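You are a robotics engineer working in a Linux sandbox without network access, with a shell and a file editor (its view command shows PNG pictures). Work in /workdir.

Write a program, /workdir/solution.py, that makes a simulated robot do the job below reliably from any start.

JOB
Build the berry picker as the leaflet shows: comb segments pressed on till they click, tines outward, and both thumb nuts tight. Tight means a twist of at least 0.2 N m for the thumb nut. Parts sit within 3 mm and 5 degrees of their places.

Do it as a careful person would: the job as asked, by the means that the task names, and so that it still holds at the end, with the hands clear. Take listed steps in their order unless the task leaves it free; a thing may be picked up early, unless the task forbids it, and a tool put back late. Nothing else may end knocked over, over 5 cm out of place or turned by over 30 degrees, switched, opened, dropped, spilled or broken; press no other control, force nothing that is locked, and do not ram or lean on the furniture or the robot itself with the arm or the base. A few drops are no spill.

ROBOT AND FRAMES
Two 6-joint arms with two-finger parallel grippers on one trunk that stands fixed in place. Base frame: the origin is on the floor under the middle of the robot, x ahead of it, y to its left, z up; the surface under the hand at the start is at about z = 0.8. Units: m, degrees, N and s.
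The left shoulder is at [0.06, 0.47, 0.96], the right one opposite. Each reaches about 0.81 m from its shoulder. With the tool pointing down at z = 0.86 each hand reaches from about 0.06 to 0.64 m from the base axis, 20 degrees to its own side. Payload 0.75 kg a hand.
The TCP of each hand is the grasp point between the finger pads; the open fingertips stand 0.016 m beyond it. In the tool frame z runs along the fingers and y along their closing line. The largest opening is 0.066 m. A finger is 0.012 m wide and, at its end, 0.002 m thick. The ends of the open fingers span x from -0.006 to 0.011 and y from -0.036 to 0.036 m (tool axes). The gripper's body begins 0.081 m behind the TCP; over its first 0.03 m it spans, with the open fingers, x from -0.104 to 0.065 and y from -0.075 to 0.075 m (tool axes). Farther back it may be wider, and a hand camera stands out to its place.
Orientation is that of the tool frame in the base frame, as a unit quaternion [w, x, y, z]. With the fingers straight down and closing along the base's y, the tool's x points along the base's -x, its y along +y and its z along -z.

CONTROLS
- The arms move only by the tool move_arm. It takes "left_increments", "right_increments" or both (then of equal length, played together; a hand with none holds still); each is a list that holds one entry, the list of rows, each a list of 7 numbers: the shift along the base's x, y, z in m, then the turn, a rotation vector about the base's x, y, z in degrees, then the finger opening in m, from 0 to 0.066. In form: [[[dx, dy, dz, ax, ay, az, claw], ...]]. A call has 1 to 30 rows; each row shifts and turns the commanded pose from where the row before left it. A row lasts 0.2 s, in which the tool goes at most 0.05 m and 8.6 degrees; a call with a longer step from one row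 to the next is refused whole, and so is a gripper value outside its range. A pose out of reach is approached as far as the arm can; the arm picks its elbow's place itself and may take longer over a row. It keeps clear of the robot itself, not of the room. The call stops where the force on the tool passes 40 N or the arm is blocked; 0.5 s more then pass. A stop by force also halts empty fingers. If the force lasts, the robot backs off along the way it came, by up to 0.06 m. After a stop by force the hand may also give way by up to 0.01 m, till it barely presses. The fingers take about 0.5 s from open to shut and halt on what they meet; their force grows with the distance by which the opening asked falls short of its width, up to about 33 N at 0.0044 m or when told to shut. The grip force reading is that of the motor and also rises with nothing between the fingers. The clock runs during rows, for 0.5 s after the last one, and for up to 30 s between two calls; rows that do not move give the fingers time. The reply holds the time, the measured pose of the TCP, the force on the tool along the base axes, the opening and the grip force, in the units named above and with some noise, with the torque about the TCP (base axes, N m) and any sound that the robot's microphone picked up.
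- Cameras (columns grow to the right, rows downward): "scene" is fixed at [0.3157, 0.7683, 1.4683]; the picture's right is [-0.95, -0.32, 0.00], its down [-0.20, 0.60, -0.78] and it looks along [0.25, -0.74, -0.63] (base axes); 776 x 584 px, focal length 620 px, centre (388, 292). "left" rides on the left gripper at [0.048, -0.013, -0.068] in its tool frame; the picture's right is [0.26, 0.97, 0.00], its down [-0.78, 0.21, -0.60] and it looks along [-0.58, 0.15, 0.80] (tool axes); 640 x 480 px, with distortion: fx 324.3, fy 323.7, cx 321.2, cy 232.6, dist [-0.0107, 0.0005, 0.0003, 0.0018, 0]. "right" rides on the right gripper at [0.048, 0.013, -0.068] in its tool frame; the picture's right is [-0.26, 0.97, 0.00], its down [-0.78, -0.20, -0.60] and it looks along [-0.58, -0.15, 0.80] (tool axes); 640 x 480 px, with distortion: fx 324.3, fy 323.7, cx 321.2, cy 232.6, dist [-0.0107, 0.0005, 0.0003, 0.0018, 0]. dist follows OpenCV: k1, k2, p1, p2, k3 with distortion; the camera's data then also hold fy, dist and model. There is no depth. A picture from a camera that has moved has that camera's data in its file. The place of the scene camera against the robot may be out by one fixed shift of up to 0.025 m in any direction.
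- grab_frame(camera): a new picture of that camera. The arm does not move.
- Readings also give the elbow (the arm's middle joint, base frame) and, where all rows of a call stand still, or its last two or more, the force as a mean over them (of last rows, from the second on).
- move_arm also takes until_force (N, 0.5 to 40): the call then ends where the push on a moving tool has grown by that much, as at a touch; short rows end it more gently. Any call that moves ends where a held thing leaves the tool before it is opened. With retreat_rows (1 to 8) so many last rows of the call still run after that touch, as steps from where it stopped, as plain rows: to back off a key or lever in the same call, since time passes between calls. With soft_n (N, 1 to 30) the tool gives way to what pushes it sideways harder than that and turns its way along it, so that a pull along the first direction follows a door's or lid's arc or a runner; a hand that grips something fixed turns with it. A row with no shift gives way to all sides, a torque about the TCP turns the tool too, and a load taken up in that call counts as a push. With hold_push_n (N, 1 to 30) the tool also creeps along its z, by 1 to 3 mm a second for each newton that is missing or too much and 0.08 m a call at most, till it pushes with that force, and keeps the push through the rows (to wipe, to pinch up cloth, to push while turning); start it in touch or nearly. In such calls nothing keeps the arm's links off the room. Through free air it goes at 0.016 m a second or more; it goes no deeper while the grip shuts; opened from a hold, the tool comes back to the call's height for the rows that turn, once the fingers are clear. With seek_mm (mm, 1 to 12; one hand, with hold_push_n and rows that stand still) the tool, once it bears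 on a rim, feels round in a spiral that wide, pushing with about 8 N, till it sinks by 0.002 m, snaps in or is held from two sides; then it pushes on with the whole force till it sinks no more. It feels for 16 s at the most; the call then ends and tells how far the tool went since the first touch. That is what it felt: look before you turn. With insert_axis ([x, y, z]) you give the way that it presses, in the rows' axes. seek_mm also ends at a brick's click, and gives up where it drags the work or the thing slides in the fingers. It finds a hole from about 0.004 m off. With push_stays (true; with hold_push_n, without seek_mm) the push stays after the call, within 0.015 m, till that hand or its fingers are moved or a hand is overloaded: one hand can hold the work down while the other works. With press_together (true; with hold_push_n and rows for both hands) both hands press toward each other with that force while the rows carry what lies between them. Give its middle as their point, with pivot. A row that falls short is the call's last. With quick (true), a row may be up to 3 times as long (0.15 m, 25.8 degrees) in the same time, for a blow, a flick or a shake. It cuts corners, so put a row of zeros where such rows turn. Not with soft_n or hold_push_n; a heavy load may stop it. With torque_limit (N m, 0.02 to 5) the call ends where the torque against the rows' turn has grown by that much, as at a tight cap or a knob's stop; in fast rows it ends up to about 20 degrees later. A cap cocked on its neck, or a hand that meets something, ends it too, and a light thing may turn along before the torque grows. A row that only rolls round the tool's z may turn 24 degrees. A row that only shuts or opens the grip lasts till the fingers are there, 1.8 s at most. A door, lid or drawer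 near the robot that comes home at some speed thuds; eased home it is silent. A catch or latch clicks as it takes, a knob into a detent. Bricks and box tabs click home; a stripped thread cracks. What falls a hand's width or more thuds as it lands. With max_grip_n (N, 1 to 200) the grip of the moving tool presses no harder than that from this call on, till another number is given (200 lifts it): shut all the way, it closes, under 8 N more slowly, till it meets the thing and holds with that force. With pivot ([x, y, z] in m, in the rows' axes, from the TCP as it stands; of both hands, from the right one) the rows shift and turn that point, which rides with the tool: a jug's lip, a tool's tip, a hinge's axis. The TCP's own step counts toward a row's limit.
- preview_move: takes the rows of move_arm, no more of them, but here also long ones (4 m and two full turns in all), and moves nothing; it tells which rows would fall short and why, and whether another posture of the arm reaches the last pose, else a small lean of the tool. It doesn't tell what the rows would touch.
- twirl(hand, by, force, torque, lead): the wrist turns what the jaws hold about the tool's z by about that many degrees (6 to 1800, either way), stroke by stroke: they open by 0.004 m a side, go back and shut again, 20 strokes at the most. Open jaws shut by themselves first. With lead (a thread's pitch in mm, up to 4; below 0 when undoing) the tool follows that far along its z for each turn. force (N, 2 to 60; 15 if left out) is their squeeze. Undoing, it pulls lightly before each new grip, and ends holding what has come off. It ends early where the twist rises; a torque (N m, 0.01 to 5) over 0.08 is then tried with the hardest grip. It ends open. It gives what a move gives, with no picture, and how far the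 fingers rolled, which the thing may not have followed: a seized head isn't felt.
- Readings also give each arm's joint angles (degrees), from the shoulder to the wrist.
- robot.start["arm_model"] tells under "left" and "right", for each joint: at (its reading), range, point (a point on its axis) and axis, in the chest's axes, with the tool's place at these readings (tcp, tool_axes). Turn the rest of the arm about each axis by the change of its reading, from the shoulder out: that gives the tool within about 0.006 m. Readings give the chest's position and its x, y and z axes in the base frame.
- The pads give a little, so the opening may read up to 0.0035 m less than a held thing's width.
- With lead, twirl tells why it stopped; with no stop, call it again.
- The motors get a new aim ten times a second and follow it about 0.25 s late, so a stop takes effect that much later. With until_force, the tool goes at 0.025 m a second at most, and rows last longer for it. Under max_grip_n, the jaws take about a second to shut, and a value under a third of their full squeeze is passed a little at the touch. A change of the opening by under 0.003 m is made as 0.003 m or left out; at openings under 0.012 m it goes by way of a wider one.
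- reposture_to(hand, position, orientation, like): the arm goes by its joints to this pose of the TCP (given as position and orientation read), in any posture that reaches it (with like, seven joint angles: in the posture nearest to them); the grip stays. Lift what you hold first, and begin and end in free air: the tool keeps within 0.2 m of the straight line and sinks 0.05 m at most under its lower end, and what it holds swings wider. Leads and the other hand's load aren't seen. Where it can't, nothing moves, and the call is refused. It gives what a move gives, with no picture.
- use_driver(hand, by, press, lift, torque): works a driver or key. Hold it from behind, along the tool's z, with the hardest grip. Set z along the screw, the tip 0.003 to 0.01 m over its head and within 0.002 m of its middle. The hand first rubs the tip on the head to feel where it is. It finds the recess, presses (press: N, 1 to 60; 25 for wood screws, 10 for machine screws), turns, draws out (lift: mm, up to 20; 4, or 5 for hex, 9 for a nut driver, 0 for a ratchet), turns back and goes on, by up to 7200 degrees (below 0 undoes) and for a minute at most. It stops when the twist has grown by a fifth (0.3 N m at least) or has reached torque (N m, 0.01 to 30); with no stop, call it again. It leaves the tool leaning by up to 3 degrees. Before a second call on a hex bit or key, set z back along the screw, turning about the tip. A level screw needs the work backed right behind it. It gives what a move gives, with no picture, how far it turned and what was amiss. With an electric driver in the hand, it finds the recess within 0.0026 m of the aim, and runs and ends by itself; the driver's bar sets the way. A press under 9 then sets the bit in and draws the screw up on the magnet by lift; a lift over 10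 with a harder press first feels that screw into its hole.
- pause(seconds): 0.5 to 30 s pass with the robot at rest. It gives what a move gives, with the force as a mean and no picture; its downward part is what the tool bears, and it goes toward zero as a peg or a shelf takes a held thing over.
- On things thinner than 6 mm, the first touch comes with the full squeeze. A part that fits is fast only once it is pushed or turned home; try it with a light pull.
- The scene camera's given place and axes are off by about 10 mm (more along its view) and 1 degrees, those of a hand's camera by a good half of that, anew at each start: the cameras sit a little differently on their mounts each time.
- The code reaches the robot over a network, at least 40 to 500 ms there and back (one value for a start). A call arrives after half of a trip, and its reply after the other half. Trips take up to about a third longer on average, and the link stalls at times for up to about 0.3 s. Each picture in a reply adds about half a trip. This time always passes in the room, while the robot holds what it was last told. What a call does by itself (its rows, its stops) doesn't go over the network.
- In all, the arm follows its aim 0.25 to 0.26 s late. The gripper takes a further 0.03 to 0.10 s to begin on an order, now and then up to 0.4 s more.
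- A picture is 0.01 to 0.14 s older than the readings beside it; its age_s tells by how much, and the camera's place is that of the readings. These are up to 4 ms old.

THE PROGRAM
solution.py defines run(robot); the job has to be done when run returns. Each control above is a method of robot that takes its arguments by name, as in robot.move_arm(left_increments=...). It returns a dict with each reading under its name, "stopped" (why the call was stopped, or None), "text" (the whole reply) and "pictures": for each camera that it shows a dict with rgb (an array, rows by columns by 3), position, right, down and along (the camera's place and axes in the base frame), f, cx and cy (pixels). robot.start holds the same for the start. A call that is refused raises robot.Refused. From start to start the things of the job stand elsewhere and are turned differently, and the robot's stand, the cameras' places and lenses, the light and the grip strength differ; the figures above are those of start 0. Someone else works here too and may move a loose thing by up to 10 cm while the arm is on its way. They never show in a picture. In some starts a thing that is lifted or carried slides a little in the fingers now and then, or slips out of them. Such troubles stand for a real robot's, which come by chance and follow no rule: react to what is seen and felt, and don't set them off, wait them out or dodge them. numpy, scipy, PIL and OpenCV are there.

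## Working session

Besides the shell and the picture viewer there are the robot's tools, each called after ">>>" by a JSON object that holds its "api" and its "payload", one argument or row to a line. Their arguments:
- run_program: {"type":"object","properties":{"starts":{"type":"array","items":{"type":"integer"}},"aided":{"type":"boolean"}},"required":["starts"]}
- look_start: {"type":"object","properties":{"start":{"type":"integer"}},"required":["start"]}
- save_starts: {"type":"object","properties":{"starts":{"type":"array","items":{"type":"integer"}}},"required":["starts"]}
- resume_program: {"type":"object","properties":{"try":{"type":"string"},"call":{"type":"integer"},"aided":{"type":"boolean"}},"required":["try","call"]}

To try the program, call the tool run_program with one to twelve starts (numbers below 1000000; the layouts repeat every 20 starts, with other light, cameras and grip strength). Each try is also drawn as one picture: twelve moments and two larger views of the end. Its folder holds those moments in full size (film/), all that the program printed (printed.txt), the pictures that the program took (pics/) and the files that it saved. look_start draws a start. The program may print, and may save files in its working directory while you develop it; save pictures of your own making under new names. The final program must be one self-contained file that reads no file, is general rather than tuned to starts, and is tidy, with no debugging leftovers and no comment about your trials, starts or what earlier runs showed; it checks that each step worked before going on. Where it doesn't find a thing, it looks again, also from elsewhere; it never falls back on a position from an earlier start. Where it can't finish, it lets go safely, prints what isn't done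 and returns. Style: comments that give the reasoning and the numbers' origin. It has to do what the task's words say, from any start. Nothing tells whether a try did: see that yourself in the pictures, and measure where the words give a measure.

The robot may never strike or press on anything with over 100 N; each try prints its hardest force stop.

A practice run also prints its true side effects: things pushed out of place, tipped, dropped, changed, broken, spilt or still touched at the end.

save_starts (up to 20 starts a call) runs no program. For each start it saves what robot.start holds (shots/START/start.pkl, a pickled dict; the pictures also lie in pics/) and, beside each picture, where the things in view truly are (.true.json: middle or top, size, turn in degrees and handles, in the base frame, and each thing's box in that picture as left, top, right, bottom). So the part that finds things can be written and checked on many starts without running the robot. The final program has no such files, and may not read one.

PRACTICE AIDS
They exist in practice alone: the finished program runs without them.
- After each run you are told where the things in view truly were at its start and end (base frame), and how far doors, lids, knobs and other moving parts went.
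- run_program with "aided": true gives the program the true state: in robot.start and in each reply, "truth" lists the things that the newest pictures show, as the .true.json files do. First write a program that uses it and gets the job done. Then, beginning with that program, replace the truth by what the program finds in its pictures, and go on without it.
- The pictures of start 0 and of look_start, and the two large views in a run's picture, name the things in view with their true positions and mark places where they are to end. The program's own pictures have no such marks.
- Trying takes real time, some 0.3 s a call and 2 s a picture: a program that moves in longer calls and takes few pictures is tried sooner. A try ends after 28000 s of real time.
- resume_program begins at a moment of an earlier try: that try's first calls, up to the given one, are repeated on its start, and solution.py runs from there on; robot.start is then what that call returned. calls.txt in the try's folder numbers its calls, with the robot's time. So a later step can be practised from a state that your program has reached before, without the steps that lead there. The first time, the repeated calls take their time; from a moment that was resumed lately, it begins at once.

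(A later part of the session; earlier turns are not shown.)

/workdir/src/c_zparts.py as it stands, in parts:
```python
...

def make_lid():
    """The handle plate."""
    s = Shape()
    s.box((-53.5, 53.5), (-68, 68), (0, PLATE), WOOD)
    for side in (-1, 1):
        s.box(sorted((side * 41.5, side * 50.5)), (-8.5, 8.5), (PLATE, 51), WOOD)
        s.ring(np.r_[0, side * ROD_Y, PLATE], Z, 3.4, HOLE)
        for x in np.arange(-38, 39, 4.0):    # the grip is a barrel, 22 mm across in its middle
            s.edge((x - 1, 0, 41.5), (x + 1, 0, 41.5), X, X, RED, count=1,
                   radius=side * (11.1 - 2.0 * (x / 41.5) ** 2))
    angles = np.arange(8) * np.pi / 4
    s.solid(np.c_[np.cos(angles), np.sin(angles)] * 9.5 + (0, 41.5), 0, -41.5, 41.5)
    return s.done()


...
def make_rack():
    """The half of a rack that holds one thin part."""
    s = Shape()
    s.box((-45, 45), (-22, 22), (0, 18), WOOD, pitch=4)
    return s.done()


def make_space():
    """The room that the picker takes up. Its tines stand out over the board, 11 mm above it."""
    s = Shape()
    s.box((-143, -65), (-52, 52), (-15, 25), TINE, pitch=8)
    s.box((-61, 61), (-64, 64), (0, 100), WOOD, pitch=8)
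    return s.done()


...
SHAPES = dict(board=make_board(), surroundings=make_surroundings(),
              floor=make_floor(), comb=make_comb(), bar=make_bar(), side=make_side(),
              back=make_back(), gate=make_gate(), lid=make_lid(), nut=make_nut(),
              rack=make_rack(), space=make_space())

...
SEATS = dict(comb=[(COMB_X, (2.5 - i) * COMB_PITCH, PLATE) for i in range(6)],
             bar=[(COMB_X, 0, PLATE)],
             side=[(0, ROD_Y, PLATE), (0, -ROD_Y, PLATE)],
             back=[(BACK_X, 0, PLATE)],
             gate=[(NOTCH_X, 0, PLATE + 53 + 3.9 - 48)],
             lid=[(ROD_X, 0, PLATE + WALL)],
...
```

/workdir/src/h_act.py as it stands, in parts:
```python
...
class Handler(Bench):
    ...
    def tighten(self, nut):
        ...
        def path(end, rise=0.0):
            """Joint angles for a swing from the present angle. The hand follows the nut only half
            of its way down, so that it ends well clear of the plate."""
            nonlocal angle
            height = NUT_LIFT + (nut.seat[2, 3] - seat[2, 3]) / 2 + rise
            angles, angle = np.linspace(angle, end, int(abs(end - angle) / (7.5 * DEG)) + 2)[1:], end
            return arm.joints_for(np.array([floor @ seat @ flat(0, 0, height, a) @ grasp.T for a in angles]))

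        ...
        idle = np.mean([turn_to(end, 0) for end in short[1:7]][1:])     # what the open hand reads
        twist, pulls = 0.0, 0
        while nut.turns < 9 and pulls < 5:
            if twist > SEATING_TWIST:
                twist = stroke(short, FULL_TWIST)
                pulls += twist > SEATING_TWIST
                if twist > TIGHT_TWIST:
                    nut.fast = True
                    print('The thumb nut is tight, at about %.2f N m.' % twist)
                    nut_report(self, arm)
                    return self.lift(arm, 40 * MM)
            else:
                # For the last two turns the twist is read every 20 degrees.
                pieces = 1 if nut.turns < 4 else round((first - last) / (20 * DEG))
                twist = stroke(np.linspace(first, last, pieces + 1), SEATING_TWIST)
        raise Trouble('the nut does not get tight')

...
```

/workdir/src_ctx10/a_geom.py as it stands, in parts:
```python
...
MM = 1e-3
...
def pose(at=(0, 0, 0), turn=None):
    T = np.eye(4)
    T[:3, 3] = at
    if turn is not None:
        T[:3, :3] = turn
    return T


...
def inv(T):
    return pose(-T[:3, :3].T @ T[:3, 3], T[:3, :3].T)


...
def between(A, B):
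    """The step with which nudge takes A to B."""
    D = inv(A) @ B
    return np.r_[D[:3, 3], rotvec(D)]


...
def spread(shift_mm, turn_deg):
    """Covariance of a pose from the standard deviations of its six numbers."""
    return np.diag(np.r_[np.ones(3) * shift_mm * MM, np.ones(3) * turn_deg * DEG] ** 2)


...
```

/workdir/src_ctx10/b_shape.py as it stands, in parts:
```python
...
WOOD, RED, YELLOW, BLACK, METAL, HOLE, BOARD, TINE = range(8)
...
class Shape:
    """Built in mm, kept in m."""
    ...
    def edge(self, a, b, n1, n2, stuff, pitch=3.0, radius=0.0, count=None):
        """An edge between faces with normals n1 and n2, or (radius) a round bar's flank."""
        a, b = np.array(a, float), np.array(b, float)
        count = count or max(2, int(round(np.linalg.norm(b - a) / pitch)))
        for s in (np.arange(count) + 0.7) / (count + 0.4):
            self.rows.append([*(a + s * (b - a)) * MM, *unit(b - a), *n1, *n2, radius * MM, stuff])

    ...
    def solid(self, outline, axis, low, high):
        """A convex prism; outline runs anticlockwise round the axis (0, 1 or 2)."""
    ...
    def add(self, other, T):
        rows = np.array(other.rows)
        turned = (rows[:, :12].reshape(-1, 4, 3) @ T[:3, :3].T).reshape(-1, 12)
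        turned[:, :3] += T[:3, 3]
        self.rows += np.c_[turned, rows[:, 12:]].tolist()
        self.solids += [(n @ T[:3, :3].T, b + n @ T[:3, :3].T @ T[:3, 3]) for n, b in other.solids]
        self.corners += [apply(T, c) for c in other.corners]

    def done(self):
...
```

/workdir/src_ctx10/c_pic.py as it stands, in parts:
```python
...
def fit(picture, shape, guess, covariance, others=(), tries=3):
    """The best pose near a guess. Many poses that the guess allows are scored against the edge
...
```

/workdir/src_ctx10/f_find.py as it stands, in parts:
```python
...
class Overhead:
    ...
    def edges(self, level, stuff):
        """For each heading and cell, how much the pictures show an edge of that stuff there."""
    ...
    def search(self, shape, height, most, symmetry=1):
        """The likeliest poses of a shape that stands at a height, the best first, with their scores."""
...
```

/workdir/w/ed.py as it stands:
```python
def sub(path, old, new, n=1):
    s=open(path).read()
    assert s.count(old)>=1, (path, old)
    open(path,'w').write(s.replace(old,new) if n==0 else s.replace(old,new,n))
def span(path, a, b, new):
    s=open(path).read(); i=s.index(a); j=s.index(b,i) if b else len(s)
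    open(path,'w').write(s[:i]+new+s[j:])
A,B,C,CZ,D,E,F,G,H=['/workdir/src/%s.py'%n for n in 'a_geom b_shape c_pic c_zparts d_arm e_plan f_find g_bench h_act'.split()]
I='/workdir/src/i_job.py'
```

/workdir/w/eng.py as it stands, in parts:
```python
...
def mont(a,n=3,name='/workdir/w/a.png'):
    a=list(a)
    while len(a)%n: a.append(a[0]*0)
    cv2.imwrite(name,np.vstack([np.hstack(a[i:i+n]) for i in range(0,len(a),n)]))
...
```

```bash
cd /workdir && cat > w/t61.py <<'E'
from pv import *
import re
def gate_pics(s):
    L=open(f'/workdir/runs/037_start{s}/log.txt').read().split('\n');idx=[];last=None
    for i,l in enumerate(L):
        m=re.match(r'  \[pic (\d+)',l)
        if m: last=int(m[1])
        if 'fit GATE' in l:
            g=re.search(r"\('gate'[^)]*\)",L[i+1]); idx.append((last,l,g[0] if g else None))
    D=load(f'037_start{s}')
    return [(pic(D[i]),l,g) for i,l,g in idx]
if __name__=='__main__':
    out=[]
    for s,k in ((134,0),(127,0),(120,0),(135,6)):
        p,l,g=gate_pics(s)[k];print(s,l,g);out.append(p.rgb[:,:,::-1])
    mont(out,2)
E
cd w && python t61.py; cd ..; for s in 133 135; do echo == $s; grep -A1 -E "fit GATE|BESIDE" runs/037_start$s/log.txt | grep -v "^--" | sed -E "s/^TRUTH.*(\('side'[^)]*\), \('side'[^)]*\)).*(\('gate'[^)]*\)).*/\1 \2/" | head -16 | cut -c1-150; done
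```

```text
134    fit GATE 0.18 n50/50 [ 0.6  3.2  0.2  0.   0.3 -0.1] ('gate', -29.1, 3.0, 19.0, 0, 0)
127    fit GATE 0.52 n13/13 [ 0.8 -4.5 -0.  -0.  -0.7 -0.1] ('gate', -30.0, -4.0, 19.0, 180, 1)
120    fit GATE 0.36 n63/63 [ 0.1  1.3  0.1  0.   0.3 -0. ] ('gate', -30.0, 1.5, 19.0, 0, 0)
135    fit GATE 0.41 n63/63 [ 1.5  2.2  0.2 -0.  -0.6  0.2] ('gate', -30.0, 3.0, 19.0, 0, 0)
== 133
   fit GATE 0.18 n13/13 [ 0.1 -2.8  0.   0.   0.  -0. ]
('side', -0.2, -63.0, 10.0, 1, 0), ('side', 0.2, 62.0, 10.0, -1, 0) ('gate', -30.1, -2.0, 19.0, 180, 1)
   fit GATE 0.43 n62/62 [ 0.1 -2.4  0.4 -0.   1.1 -0. ]
('side', -0.2, -63.0, 10.0, 1, 0), ('side', 0.2, 62.0, 10.0, -1, 0) ('gate', -30.1, -2.0, 19.0, 180, 0)
   BESIDE right 1.8266402627996903 [-26.61 -79.6   65.52]
   FLUSH [-25.59 -69.98  63.21] [-8.1, -12.3, 0.3]
   fit GATE 0.36 n64/64 [ 2.5 -2.4 -0.1  0.1 -2.3 -0.1]
('side', -0.2, -62.0, 10.0, 1, 0), ('side', 0.2, 62.0, 10.0, -1, 0) ('gate', -30.1, -2.0, 19.0, 180, 1)
   BESIDE right 1.8356072930245877 [-26.79 -79.6   65.16]
   FLUSH [-25.89 -70.6   62.83] [-8.4, -12.5, 0.8]
   fit GATE 0.22 n53/53 [ 0.2 -2.5  0.1 -0.   0.3 -0. ]
('side', -0.2, -62.0, 10.0, 1, 0), ('side', 0.2, 62.0, 10.0, -1, 0) ('gate', -30.1, -2.0, 19.0, 180, 2)
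   fit GATE 0.31 n61/61 [ 0.6 -2.4  0.  -0.  -0.3  0. ]
('side', -0.2, -62.0, 10.0, 1, 0), ('side', 0.2, 62.0, 10.0, -1, 0) ('gate', -29.1, -2.0, 19.0, 180, 2)
   BESIDE right 1.8343649610635424 [-26.29 -79.74  65.28]
   FLUSH [-24.4  -70.47  64.53] [-8.3, -10.9, 0.5]
== 135
   fit GATE 0.25 n49/49 [ 1.3  4.2  0.3 -0.  -0.3  0.1]
('side', -0.1, 62.0, 10.0, -1, 0), ('side', 1.1, -62.0, 10.0, 0, 0) ('gate', -29.1, 3.5, 19.0, 1, 1)
   fit GATE 0.41 n49/49 [ 2.6  3.8  0.7  0.  -0.5  0. ]
('side', -0.1, 62.0, 10.0, -1, 0), ('side', 1.1, -62.0, 10.0, 0, 0) ('gate', -29.1, 3.5, 19.0, 1, 0)
   BESIDE left 1.8422983211841848 [-25.54  80.12  64.96]
   FLUSH [-26.15  70.18  64.49] [-8.5, 9.6, 0.3]
   fit GATE 0.20 n40/40 [ 1.4  2.7  0.1  0.  -0.7  0.1]
('side', -0.1, 62.0, 10.0, -1, 0), ('side', 1.1, -62.0, 10.0, 0, 0) ('gate', -29.0, 1.5, 19.0, 1, 1)
   fit GATE 0.48 n62/62 [1.3 2.4 0.7 0.  0.4 0. ]
('side', -0.1, 62.0, 10.0, -1, 0), ('side', 1.1, -62.0, 10.0, 0, 0) ('gate', -29.0, 1.5, 19.0, 1, 1)
   BESIDE left 1.8425864910416996 [-25.37  80.74  65.4 ]
   FLUSH [-25.11  70.22  63.17] [-8.2, 10.1, 0.2]
   fit GATE 0.35 n63/63 [ 1.3  2.3  0.1 -0.  -0.4  0.1]
('side', -1.1, 63.0, 10.0, -1, 0), ('side', 1.1, -61.0, 10.0, 0, 0) ('gate', -30.0, 2.5, 19.0, 1, 0)
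   BESIDE left 1.8437430865141393 [-25.35  80.52  65.14]
   FLUSH [-24.92  70.45  63.84] [-8.4, 9.8, 1.2]
```

View /workdir/w/a.png

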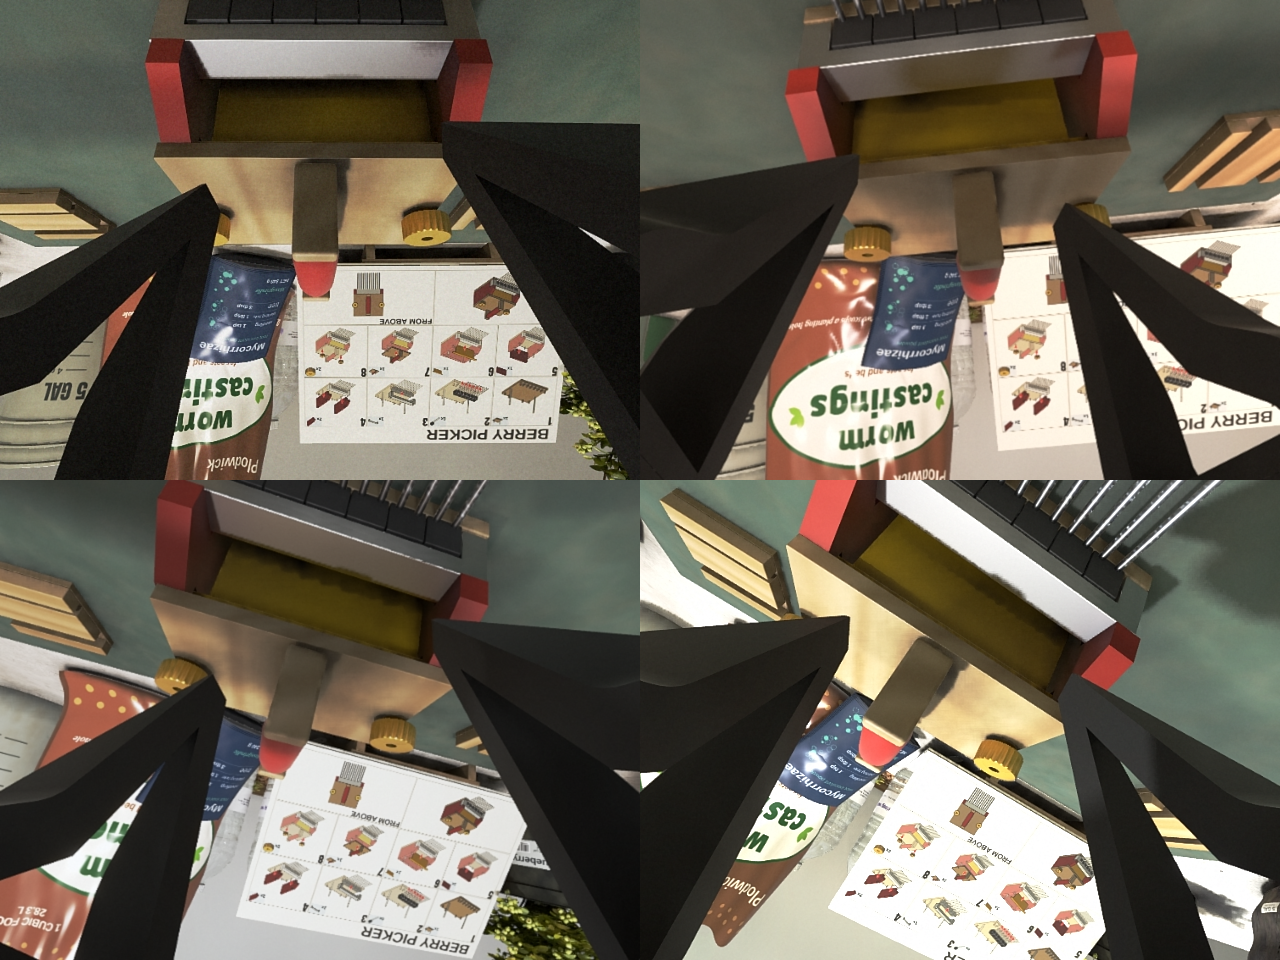

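```bash
cd /workdir && cat > /tmp/e3.py <<'E'
import sys; sys.path.insert(0,'/workdir/w')
from ed import *
sub(CZ, '''def make_lid():''', '''def make_flap():
    """All that stands out of the gate in the shade under the handle plate: its two upright edges."""
    s = Shape()
    for side in (-1, 1):
        s.edge((-2, side * 52, 11), (-2, side * 52, 38), -X, Y * side, YELLOW, pitch=1)
    s.solid([(-2, -52), (2, -52), (2, 52), (-2, 52)], 2, 0, 48)
    return s.done()


def make_lid():''')
sub(CZ, "rack=make_rack(), space=make_space())", "flap=make_flap(), rack=make_rack(), space=make_space())")
E
python /tmp/e3.py; cat > w/t62.py <<'E'
from t61 import *
for s in (120,121,124,125,127,132,133,134,135,137,139):
    o=[]
    for p,l,g in gate_pics(s)[:7]:
        F=p.parts[0][1];sh=Shape();sh.add(SHAPES['floor'],np.eye(4))
        for k,T,seat in p.parts:
            if seat is not None: sh.add(SHAPES[k],seat)
        sh.done();f=fit(p,sh,inv(p.cam)@F,spread((1.7,1.7,.5),(.25,.25,.8)))
        guess=f.T@pose(np.array(SEATS['gate'][0])*MM)
        r=fit(p,SHAPES['flap'],guess,spread((1.2,2,.1),(.2,1,.3)))
        o.append('%.2f %.2f/%d %.1f(%s)'%(f.score,r.score,r.count,between(guess,r.T)[1]/MM,g.split(',')[2].strip() if g else ''))
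    print(s,' | '.join(o))
E
cd w && python t62.py
```

```text
120 0.37 0.86/54 1.2(1.5)
121 0.35 0.74/54 -1.7(-1.8)
124 0.38 0.76/54 -3.6(-3.5) | 0.34 0.85/54 -3.4(-3.5) | 0.35 0.80/50 -3.6(-3.5) | 0.35 0.87/54 -3.3(-3.5) | 0.37 0.82/54 -3.5(-3.5) | 0.38 0.98/27 -3.8(-3.5) | 0.33 0.99/27 -1.7(-1.5)
125 0.37 0.90/54 -1.5(-1.9)
127 0.39 0.79/54 -4.2(-4.0) | 0.41 0.96/54 -2.7(-3.0) | 0.39 0.86/54 -2.6(-3.0) | 0.35 0.87/54 -2.9(-3.0) | 0.38 0.94/53 -2.8(-3.0) | 0.39 0.92/54 -2.6(-3.0) | 0.37 0.99/27 -2.1(-3.0)
132 0.41 0.79/54 1.1(1.6)
133 0.38 0.83/54 -2.7(-2.0) | 0.35 0.83/54 -2.4(-2.0) | 0.33 0.74/54 -2.3(-2.0) | 0.38 0.85/54 -2.6(-2.0) | 0.38 0.75/54 -2.4(-2.0) | 0.34 0.96/54 -2.3(-2.0) | 0.34 0.84/54 -2.4(-2.0)
134 0.38 0.75/54 3.0(3.0) | 0.39 0.81/54 3.1(3.0) | 0.34 0.79/54 2.9(3.0) | 0.38 0.76/45 3.0(3.0) | 0.36 0.67/54 3.1(3.0) | 0.37 0.97/27 2.2(3.0) | 0.39 0.71/46 3.1(3.0)
135 0.38 0.77/54 4.0(3.5) | 0.36 0.72/54 4.0(3.5) | 0.36 0.97/47 2.5(1.5) | 0.37 0.95/54 2.4(1.5) | 0.40 0.84/54 2.4(2.5) | 0.43 0.98/27 2.8(3.0) | 0.39 0.94/54 2.2(3.0)
137 0.39 0.33/54 -2.0(-2.4) | 0.37 0.68/54 -2.0(-2.4) | 0.38 0.63/54 -0.6(-0.4)
139 0.43 0.62/53 -1.3(-1.0) | 0.41 0.77/54 -0.3(-1.0)
```

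```bash
cd /workdir && for d in runs/037_*; do echo -n "${d: -3}: "; grep -E "^TRUTH|BESIDE|^The thumb" $d/log.txt | grep -oE "\('gate'[^)]*\)|BESIDE|The thumb" | sed -E "s/\('gate', ([^,]*), ([^,]*), [^,]*, [^,]*, ([^)]*)\)/\1,\2,t\3/; s/The thumb/NUT/; s/BESIDE/PUSH/" | tr '\n' ' ' | cut -c1-330; echo; done; for s in 121 133; do n=$(grep -n "Trying again: the side" runs/037_start$s/log.txt | head -1 | cut -d: -f1); m=$(head -$n runs/037_start$s/log.txt | grep -n "^carry side" | tail -1 | cut -d: -f1);  sed -n "$m,$((n+1))p" runs/037_start$s/log.txt | grep -v "^  \[pic" | cut -c1-200; done
```

```text
120: -30.0,1.0,t0 -30.0,1.0,t0 -29.9,2.0,t0 NUT -30.0,1.6,t2 -31.0,1.6,t2 NUT -30.0,1.5,t0 -30.0,1.5,t0 

121: -27.0,-4.0,t6 -31.0,-4.0,t6 -29.0,-4.0,t2 NUT -29.6,-1.9,t3 -30.7,-2.8,t2 NUT -29.6,-1.9,t1 -30.5,-1.8,t3 

124: -28.2,-2.5,t2 -29.2,-3.5,t0 -30.2,-3.4,t0 NUT -30.2,-3.9,t0 -29.2,-4.0,t1 NUT -29.9,-3.5,t0 -29.9,-3.5,t0 -29.9,-3.5,t0 -29.9,-3.5,t0 -29.9,-3.5,t0 -29.9,-3.5,t0 -29.9,-3.5,t0 PUSH -30.0,-1.5,t1 PUSH -30.0,-1.5,t1 PUSH -28.9,-3.0,t0 PUSH -28.9,-2.0,t0 PUSH -28.9,-2.0,t0 PUSH -28.9,-2.0,t0 PUSH -28.9,-2.0,t0 PUSH 

125: -30.0,0.0,t0 -30.0,0.0,t0 -30.0,0.0,t0 NUT -29.6,-1.9,t0 -29.6,-1.9,t0 NUT -30.2,-1.9,t1 -30.2,-1.9,t1 

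127: -30.9,-5.5,t0 -30.9,-4.5,t0 -30.9,-5.5,t0 NUT -31.2,-3.9,t3 -29.2,-5.0,t3 NUT -30.0,-4.0,t1 -30.0,-4.0,t1 PUSH -29.0,-3.0,t1 PUSH -30.0,-3.0,t0 -30.0,-3.0,t0 -30.0,-3.0,t0 -30.0,-3.0,t0 PUSH -30.0,-3.0,t0 -30.0,-3.0,t0 PUSH -30.0,-3.0,t0 -30.0,-3.0,t0 -30.0,-3.0,t0 PUSH -30.0,-3.0,t0 -30.0,-3.0,t0 PUSH -30.0,-3.0,t0 PUSH -30.0,-

130: 
132: -31.0,3.0,t1 -30.0,3.0,t0 -30.0,3.0,t0 NUT -30.0,1.1,t1 -31.1,0.7,t2 NUT -30.0,1.6,t0 -30.0,1.6,t3 

133: -30.3,-2.9,t0 -30.3,-2.9,t0 -30.3,-2.9,t0 NUT -30.3,-2.4,t0 -30.3,-2.4,t0 NUT -30.1,-2.0,t1 -30.1,-2.0,t1 -30.1,-2.0,t0 PUSH -30.1,-2.0,t1 PUSH -30.1,-2.0,t2 -29.1,-2.0,t2 PUSH -30.1,-2.0,t0 PUSH -30.1,-2.0,t2 PUSH -29.1,-2.0,t1 PUSH -30.1,-3.0,t1 PUSH -29.1,-3.0,t2 -30.1,-3.0,t1 PUSH -30.1,-3.0,t2 PUSH -30.1,-2.0,t1 -30.1,-2.0,

134: -29.1,1.0,t1 -30.1,1.0,t3 -29.1,1.0,t0 NUT -29.0,1.5,t0 -29.0,1.5,t0 NUT -29.1,3.0,t0 -29.1,3.0,t0 -29.1,3.0,t0 -29.1,3.0,t0 -29.1,3.0,t0 -29.1,3.0,t0 -29.1,3.0,t0 -29.1,3.0,t0 -29.1,3.0,t0 

135: -28.8,4.5,t1 -28.8,4.5,t0 -28.8,4.5,t0 NUT -29.7,5.1,t0 -28.9,3.5,t0 NUT -29.1,3.5,t1 -29.1,3.5,t1 -29.1,3.5,t0 PUSH -29.0,1.5,t1 -29.0,1.5,t1 PUSH -30.0,2.5,t0 PUSH -30.0,3.0,t0 PUSH -30.0,3.0,t0 PUSH -30.0,3.0,t0 PUSH -30.0,3.0,t0 PUSH -30.0,3.0,t0 PUSH -30.0,3.0,t0 PUSH -30.0,3.0,t0 PUSH -30.0,3.0,t0 PUSH -30.0,3.0,t0 PUSH -3

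137: -29.0,0.0,t0 -30.0,0.0,t0 -30.0,0.0,t0 NUT -28.5,-2.5,t2 -30.4,-1.3,t2 NUT -30.5,-2.3,t2 -29.5,-2.4,t0 -29.5,-2.4,t1 PUSH -29.3,-0.4,t2 

139: -31.0,-3.0,t0 -31.0,-2.0,t0 -31.0,-2.5,t0 NUT -31.1,-0.8,t1 -31.1,-0.8,t1 NUT -31.1,-0.9,t1 -30.1,-1.0,t1 -30.1,-1.0,t0 

carry side left 2.5 lean 15 [0.08 0.28 0.01] [-0.04  0.09  0.01]
   fit side 0.45 n98/98 [-0.8 -0.4 -0.3 -0.2 -0.2  0. ]
   fit side 0.49 n94/94 [-0.1 -0.2 -0.4 -0.2 -0.2  0. ]
   hover [-0.21  0.67 -0.53 -0.37  0.07  0.03]
   at part [-1.04 -0.08 -0.28  0.26 -0.36 -0.08]
   gap 0.0126 0.013000000000000001
   fit held side 0.35 n57/57 [ 0.4 -0.5 -0.  -0.3 -0.  -0.3]
   fit held side 0.46 n59/59 [ 0.6 -0.6 -0.2 -0.3  0.4 -0.4]
   fit floor 0.42 n427/440 [ 2.1 -0.6  0.3  0.1 -0.1 -1.1]
   fit floor 0.44 n421/435 [ 2.2 -0.5  0.3  0.1 -0.1 -1.2]
   hover [-1.79 -0.84 -3.56] [ 0.15  0.54 -0.24]
   fit held side 0.44 n58/58 [ 0.6 -0.5 -0.  -0.3  0.3 -0.3]
   fit floor 0.43 n429/443 [ 0.1  0.1  0.4  0.1 -0.1  0. ]
   fit floor 0.42 n430/444 [ 0.1  0.2  0.4  0.1 -0.1  0.1]
   miss [[-1.7, -0.9, -3.4]]
   hover [-0.36  0.24  0.62] [0.11 0.02 0.12]
   fit held side 0.42 n58/58 [ 0.6 -0.5 -0.2 -0.3  0.4 -0.3]
   fit floor 0.44 n425/440 [-0.  -0.1  0.2  0.1 -0.2  0.2]
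   fit floor 0.44 n424/439 [-0.  -0.   0.2  0.1 -0.2  0.2]
   miss [[-0.1, 0.4, 0.6]]
   ENTRY side 0 loops 2 sunk [[3.6, 0.4, 7.9]] [-8.1, 12.3, 0.7] time_s: 578.7
   fit held side 0.35 n54/54 [-0.2 -0.5  0.4  0.  -0.5 -0.5]
   fit      SLID 0.53 n54/54 [ 5.2 -0.2  5.5 -0.  -6.6 -0.2]
   fit floor 0.43 n414/432 [-0.1 -0.   0.3  0.1 -0.  -0.2]
   fit floor 0.43 n414/432 [-0.1 -0.   0.3  0.1 -0.  -0.2]
   CHECK [[-0.8, 0.1, 0.8]]
   hover [ 0.73  0.9  -1.1 ] [ 0.33 -0.13  0.19]
   fit held side 0.53 n54/54 [-0.  -0.   0.1 -0.  -0.   0. ]
   fit floor 0.40 n429/452 [ 0.4 -0.2  0.6  0.1 -0.  -0.1]
   fit floor 0.40 n429/452 [ 0.5 -0.2  0.7  0.1 -0.  -0.2]
   miss [[0.1, 1.2, -1.3]]
   ENTRY side 1 loops 1 sunk [[3.8, 1.3, 9.0]] [4.8, -8.9, 7.2] time_s: 588.5
   fit held side 0.22 n55/55 [ 0.2 -0.1  0.1  0.4 -0.2 -0.3]
   fit      SLID 0.42 n53/53 [ 5.   0.4  6.9  0.2 -8.   0.2]
   fit floor 0.38 n389/422 [-0.1 -0.   0.3  0.1 -0.  -0. ]
   fit floor 0.37 n388/421 [-0.2  0.   0.2  0.1 -0.   0.1]
   CHECK [[-1.4, 1.0, 0.4]]
   hover [-3.52 -0.98  1.47] [-0.38 -0.02 -0.18]
   fit held side 0.51 n53/53 [-0.1  0.   0.  -0.   0.1  0. ]
   fit floor 0.45 n331/424 [-0.3 -1.   0.3 -0.   0.1  1.2]
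   miss [[-2.0, -0.2, 1.6]]
   hover [-1.29  0.49  1.33] [-0.45 -0.18 -0.12]
   fit held side 0.49 n53/53 [-0.1  0.   0.  -0.   0.1  0. ]
   fit floor 0.45 n344/429 [-0.  -0.4  0.5 -0.   0.1  0. ]
   miss [[-1.3, 0.7, 1.1]]
   hover [-3.1   2.49 -3.81] [ 0.26  0.34 -0.13]
   fit held side 0.53 n54/54 [-0.1  0.   0.   0.   0.1  0. ]
   fit floor 0.45 n340/435 [-0.2  0.2  0.3 -0.   0.1  0.1]
   fit floor 0.45 n340/436 [-0.2  0.2  0.3 -0.   0.1  0.1]
   miss [[-2.8, 2.2, -3.6]]
   hover [-3.1   3.75 -4.23] [0.61 0.28 0.17]
   fit held side 0.53 n54/54 [ 0.1 -0.1  0.5 -0.1 -0.4 -0.1]
   fit floor 0.44 n342/436 [-0.  -0.2  0.3 -0.   0.1  0. ]
   fit floor 0.44 n341/435 [-0.1 -0.2  0.3 -0.   0.1  0.1]
   miss [[-2.8, 3.8, -3.6]]
   ENTRY side 2 loops 4 sunk [[3.6, -4.2, 8.1]] [-1.6, 1.8, 6.1] time_s: 609.3
   fit held side 0.19 n53/53 [ 0.4 -0.4  0.3  0.2 -0.3 -0.4]
   fit      SLID 0.47 n50/50 [ 4.9  0.1  7.1 -0.2 -8.6  0.2]
   fit floor 0.42 n334/415 [ 0.4 -0.2  0.5 -0.   0.1 -0. ]
   fit floor 0.43 n333/414 [ 0.5 -0.3  0.4 -0.   0.2 -0.1]
   CHECK [[-0.8, -4.5, -0.0]]
Trying again: the side sits too crooked in the fingers
TRUE [('bar', -92.0, 30.0, 24.0, -90.0, 0), ('side', -41.0, 94.0, 123.0, -90.0, 8), ('side', 80.0, 220.0, 37.0, -90.0, 0), ('back', 130.0, -250.0, 37.0, -90.0, 0), ('gate', 80.0, -250.0, 32.0, -90.0, 
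carry side left 4.8 lean 25 [0.08 0.28 0.01] [-0.01 -0.1   0.01]
   fit side 0.58 n113/113 [-0.2  0.1 -0.1 -0.1  0.1  0.1]
   fit side 0.55 n94/94 [ 0.1 -0.3 -0.1 -0.1  0.  -0.1]
   hover [ 0.55 -0.1  -0.75 -0.22 -0.2  -0.11]
   at part [-0.02  0.58 -0.01 -0.04  0.12  0.03]
   gap 0.0122 0.013000000000000001
   fit held side 0.55 n62/62 [-0.1 -0.1  0.  -0.2 -0.1 -0. ]
   fit held side 0.64 n62/62 [-0.1 -0.1 -0.1 -0.2 -0.1 -0.1]
   fit floor 0.57 n244/244 [ 0.2  0.1  0.5  0.  -0.1 -0.1]
   hover [-1.5  -0.04 -3.89] [ 0.6   0.45 -0.08]
   fit held side 0.67 n62/62 [-0.1 -0.1 -0.1 -0.2 -0.1 -0. ]
   fit floor 0.69 n222/222 [ 0.2  0.2  0.1  0.  -0.1  0.2]
   miss [[-1.7, -0.3, -3.5]]
   hover [-0.58 -0.5  -0.09] [-0.12 -0.   -0.09]
   fit held side 0.65 n62/62 [-0.1 -0.1 -0.  -0.2 -0.1 -0. ]
   fit floor 0.64 n218/218 [ 0.  -0.2  0.1  0.  -0.1  0.1]
   miss [[-0.6, -0.3, -0.0]]
   ENTRY side 0 loops 2 sunk [[2.4, -0.4, 7.3]] [1.5, -4.7, 4.3] time_s: 513.1
   fit held side 0.63 n62/62 [-0.  -0.5  0.  -0.3 -0.3 -0.4]
   fit floor 0.72 n204/204 [-0.1  0.1 -0.   0.  -0.1 -0.4]
   CHECK [[1.7, 0.1, 7.1]]
   hover [ 0.19 -0.82  3.39] [-0.64 -0.04  0.08]
   fit held side 0.58 n62/62 [-0.  -0.2  0.1 -0.1 -0.3 -0.3]
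   fit floor 0.63 n148/148 [-0.3  0.1  0.   0.  -0.1 -0.1]
   miss [[0.6, -0.4, 3.3]]
   ENTRY side 0 loops 1 sunk [[-0.0, 0.1, 3.9]] [-4.1, 9.0, 7.2] time_s: 523.1
   fit held side 0.53 n62/62 [ 0.1 -0.   0.3  0.1 -0.6 -0.1]
   fit floor 0.84 n133/133 [-0.  -0.1  0.   0.  -0.1  0.1]
   CHECK [[-0.1, -0.2, 3.3]]
   seat [ 0.26 -2.84  9.57] [0.3, -8.9, 13.8] time_s: 526.4
   fit held side 0.53 n62/62 [-0.2  1.   0.1  0.4 -0.2  0.8]
   fit floor 0.82 n122/122 [ 0.7 -0.6  0.   0.  -0.1  0. ]
   SEATED side [-0.38 -2.08  9.77]
   hover [-0.6  -0.25  1.03] [ 0.07 -0.13 -0.34]
   fit held side 0.62 n62/62 [-0.1  0.   0.1  0.1 -0.1 -0.1]
   fit floor 0.66 n145/145 [-0.5  1.   0.   0.  -0.  -0.2]
   miss [[-0.7, -0.5, 0.4]]
   ENTRY side 1 loops 1 sunk [[0.4, 1.1, 4.1]] [1.4, -7.3, 7.5] time_s: 535.4
   fit held side 0.52 n62/62 [ 0.1  0.3  0.4  0.2 -0.6  0.2]
   fit floor 0.85 n124/124 [ 0.1 -0.   0.   0.  -0.   0.1]
   CHECK [[0.5, 0.5, 3.4]]
   seat [-0.1  -3.02  9.53] [1.0, -8.1, 14.6] time_s: 538.6
   fit held side 0.49 n62/62 [-0.2  1.2  0.2  0.5 -0.3  1. ]
   fit floor 0.87 n130/130 [ 0.4 -0.1 -0.   0.  -0.   0. ]
   SEATED side [-0.44 -2.91  9.68]
   hover [-0.31  0.16  0.6 ] [-0.14 -0.19  0.04]
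   fit held side 0.61 n62/62 [-0.1  0.4  0.2  0.3 -0.2  0.1]
   fit floor 0.64 n141/141 [-0.6  0.2  0.  -0.   0.  -0.1]
   miss [[-0.0, 0.2, 0.0]]
   ENTRY side 2 loops 1 sunk [[0.8, 0.0, 4.9]] [-6.4, 12.4, 5.7] time_s: 549.7
   fit held side 0.50 n62/62 [ 0.1  0.   0.6  0.2 -0.8 -0.2]
   fit floor 0.62 n125/125 [ 0.1 -0.1 -0.  -0.   0.   0. ]
   CHECK [[0.8, 0.5, 3.9]]
   seat [-0.52 -2.49  9.61] [-2.7, 1.1, 14.2] time_s: 552.9
   fit held side 0.49 n62/62 [ 0.   0.4  0.6  0.4 -0.8  0.2]
   fit floor 0.63 n133/133 [ 0.2 -0.1 -0.  -0.   0.   0. ]
   SEATED side [-0.82 -2.39  9.68]
   hover [-0.62 -0.69  0.02] [-0.12  0.04  0.08]
   fit held side 0.53 n62/62 [ 0.  -0.1  0.5  0.1 -0.8 -0.2]
   fit floor 0.65 n143/143 [-0.1  0.3  0.   0.   0.   0.2]
   miss [[-1.1, -1.3, -0.1]]
   hover [-0.75 -0.23 -1.26] [ 0.15  0.07 -0.01]
   fit held side 0.53 n62/62 [ 0.1 -0.1  0.6  0.1 -0.7 -0.2]
   fit floor 0.64 n142/142 [0.2 0.6 0.  0.  0.  0.3]
   miss [[-1.2, -1.0, -1.2]]
   hover [-0.71 -0.45 -1.05] [ 0.12  0.08 -0.17]
   fit held side 0.52 n62/62 [ 0.  -0.1  0.6  0.1 -0.7 -0.2]
   fit floor 0.65 n144/144 [0.4 0.4 0.  0.  0.  0.3]
   miss [[-1.3, -1.1, -1.1]]
   hover [-0.27 -0.69  1.49] [-0.25 -0.14  0.06]
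   fit held side 0.53 n62/62 [ 0.1 -0.2  0.5  0.1 -0.7 -0.3]
   fit floor 0.65 n144/144 [0.3 0.9 0.  0.  0.  0.4]
   miss [[-0.9, -2.0, 1.5]]
   ENTRY side 3 loops 4 sunk [[0.9, 0.8, 4.2]] [-7.2, 13.7, 3.1] time_s: 573.4
   fit held side 0.48 n61/61 [ 0.1 -0.3  0.6  0.1 -0.9 -0.4]
   fit floor 0.65 n134/134 [ 0.1  0.2  0.  -0.   0.   0.2]
   CHECK [[1.1, 1.3, 3.9]]
   seat [-0.08 -2.04  9.64] [-3.0, -0.4, 11.9] time_s: 576.7
   fit held side 0.49 n61/61 [-0.1  0.2  0.6  0.1 -0.8  0.1]
   fit floor 0.63 n129/129 [ 0.5 -0.1  0.  -0.   0.   0. ]
   SEATED side [-0.62 -1.56  9.77]
   hover [ 0.62  0.29 -3.8 ] [ 0.23  0.03 -0.16]
   fit held side 0.50 n61/61 [-0.1 -0.2  0.6 -0.  -0.8 -0.3]
   fit floor 0.63 n141/141 [-0.6  0.9  0.   0.   0.1  0. ]
   miss [[0.7, -0.3, -3.9]]
   hover [0.98 0.63 0.96] [ 0.03 -0.03  0.21]
   fit held side 0.50 n61/61 [ 0.  -0.3  0.6  0.  -0.8 -0.3]
   fit floor 0.65 n146/146 [-0.   0.8  0.   0.   0.   0.3]
   miss [[0.7, -0.6, 1.0]]
   ENTRY side 4 loops 2 sunk [[-1.3, -0.3, 3.6]] [0.3, -3.5, 5.2] time_s: 589.7
   fit held side 0.49 n61/61 [-0.  -0.3  0.7  0.  -0.8 -0.4]
   fit floor 0.64 n134/134 [ 0.5  0.3  0.  -0.   0.1  0.2]
   CHECK [[-0.7, 0.1, 3.6]]
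   seat [-0.18 -2.63  9.42] [1.6, -9.2, 13.9] time_s: 592.9
   fit held side 0.50 n62/62 [-0.2  0.7  0.6  0.4 -0.7  0.5]
   fit floor 0.63 n134/134 [ 0.4 -0.  -0.  -0.   0.   0. ]
   SEATED side [-0.7  -2.46  9.68]
   hover [-0.83 -0.45  1.63] [ 0.01  0.31 -0.02]
   fit held side 0.54 n62/62 [-0.   0.2  0.7  0.4 -0.8 -0.1]
   fit floor 0.64 n146/146 [ 0.3  0.2  0.  -0.   0.1  0.3]
   miss [[-1.9, -0.3, 1.6]]
   hover [-0.79  0.17  1.25] [-0.14 -0.1   0.08]
   fit held side 0.52 n62/62 [-0.1  0.2  0.6  0.3 -0.7 -0.1]
   fit floor 0.64 n143/143 [ 0.4  0.2  0.  -0.   0.1  0.4]
   miss [[-1.5, -0.4, 1.2]]
   hover [-0.77 -0.09  0.07] [0.06 0.08 0.17]
   fit held side 0.54 n62/62 [-0.1  0.1  0.6  0.3 -0.7 -0.1]
   fit floor 0.64 n141/141 [ 0.2  0.2  0.  -0.   0.1  0.3]
   miss [[-1.3, -0.7, 0.0]]
   hover [-0.77 -1.01 -0.42] [-0.22  0.1  -0.34]
   fit held side 0.54 n62/62 [-0.1  0.2  0.6  0.3 -0.6 -0. ]
   fit floor 0.64 n142/142 [ 0.5  0.   0.  -0.   0.1  0.1]
   miss [[-1.4, -1.0, -0.5]]
   ENTRY side 5 loops 4 sunk [[1.4, 0.4, 4.2]] [-2.9, 0.6, 6.1] time_s: 613.9
   fit held side 0.50 n61/61 [-0.1  0.3  0.7  0.3 -0.8  0.1]
   fit floor 0.61 n124/124 [ 0.3 -0.5 -0.  -0.   0.1  0.1]
   CHECK [[1.7, -0.3, 3.9]]
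   seat [-0.09 -2.28  9.15] [0.1, -8.9, 14.1] time_s: 617.1
   fit held side 0.50 n62/62 [-0.3  0.8  0.5  0.5 -0.6  0.6]
   fit floor 0.84 n121/121 [ 0.6  0.  -0.  -0.   0.   0. ]
   SEATED side [-0.68 -1.96  9.3 ]
Trying again: the side does not go on
TRUE [('bar', -66.0, -38.0, 24.0, 94.0, 0), ('side', -9.0, -97.0, 51.0, -85.0, 1), ('side', -17.0, 27.0, 41.0, -86.0, 0), ('back', 130.0, -250.0, 37.0, -90.0, 0), ('gate', 80.0, -250.0, 32.0, -90.0, 0
```

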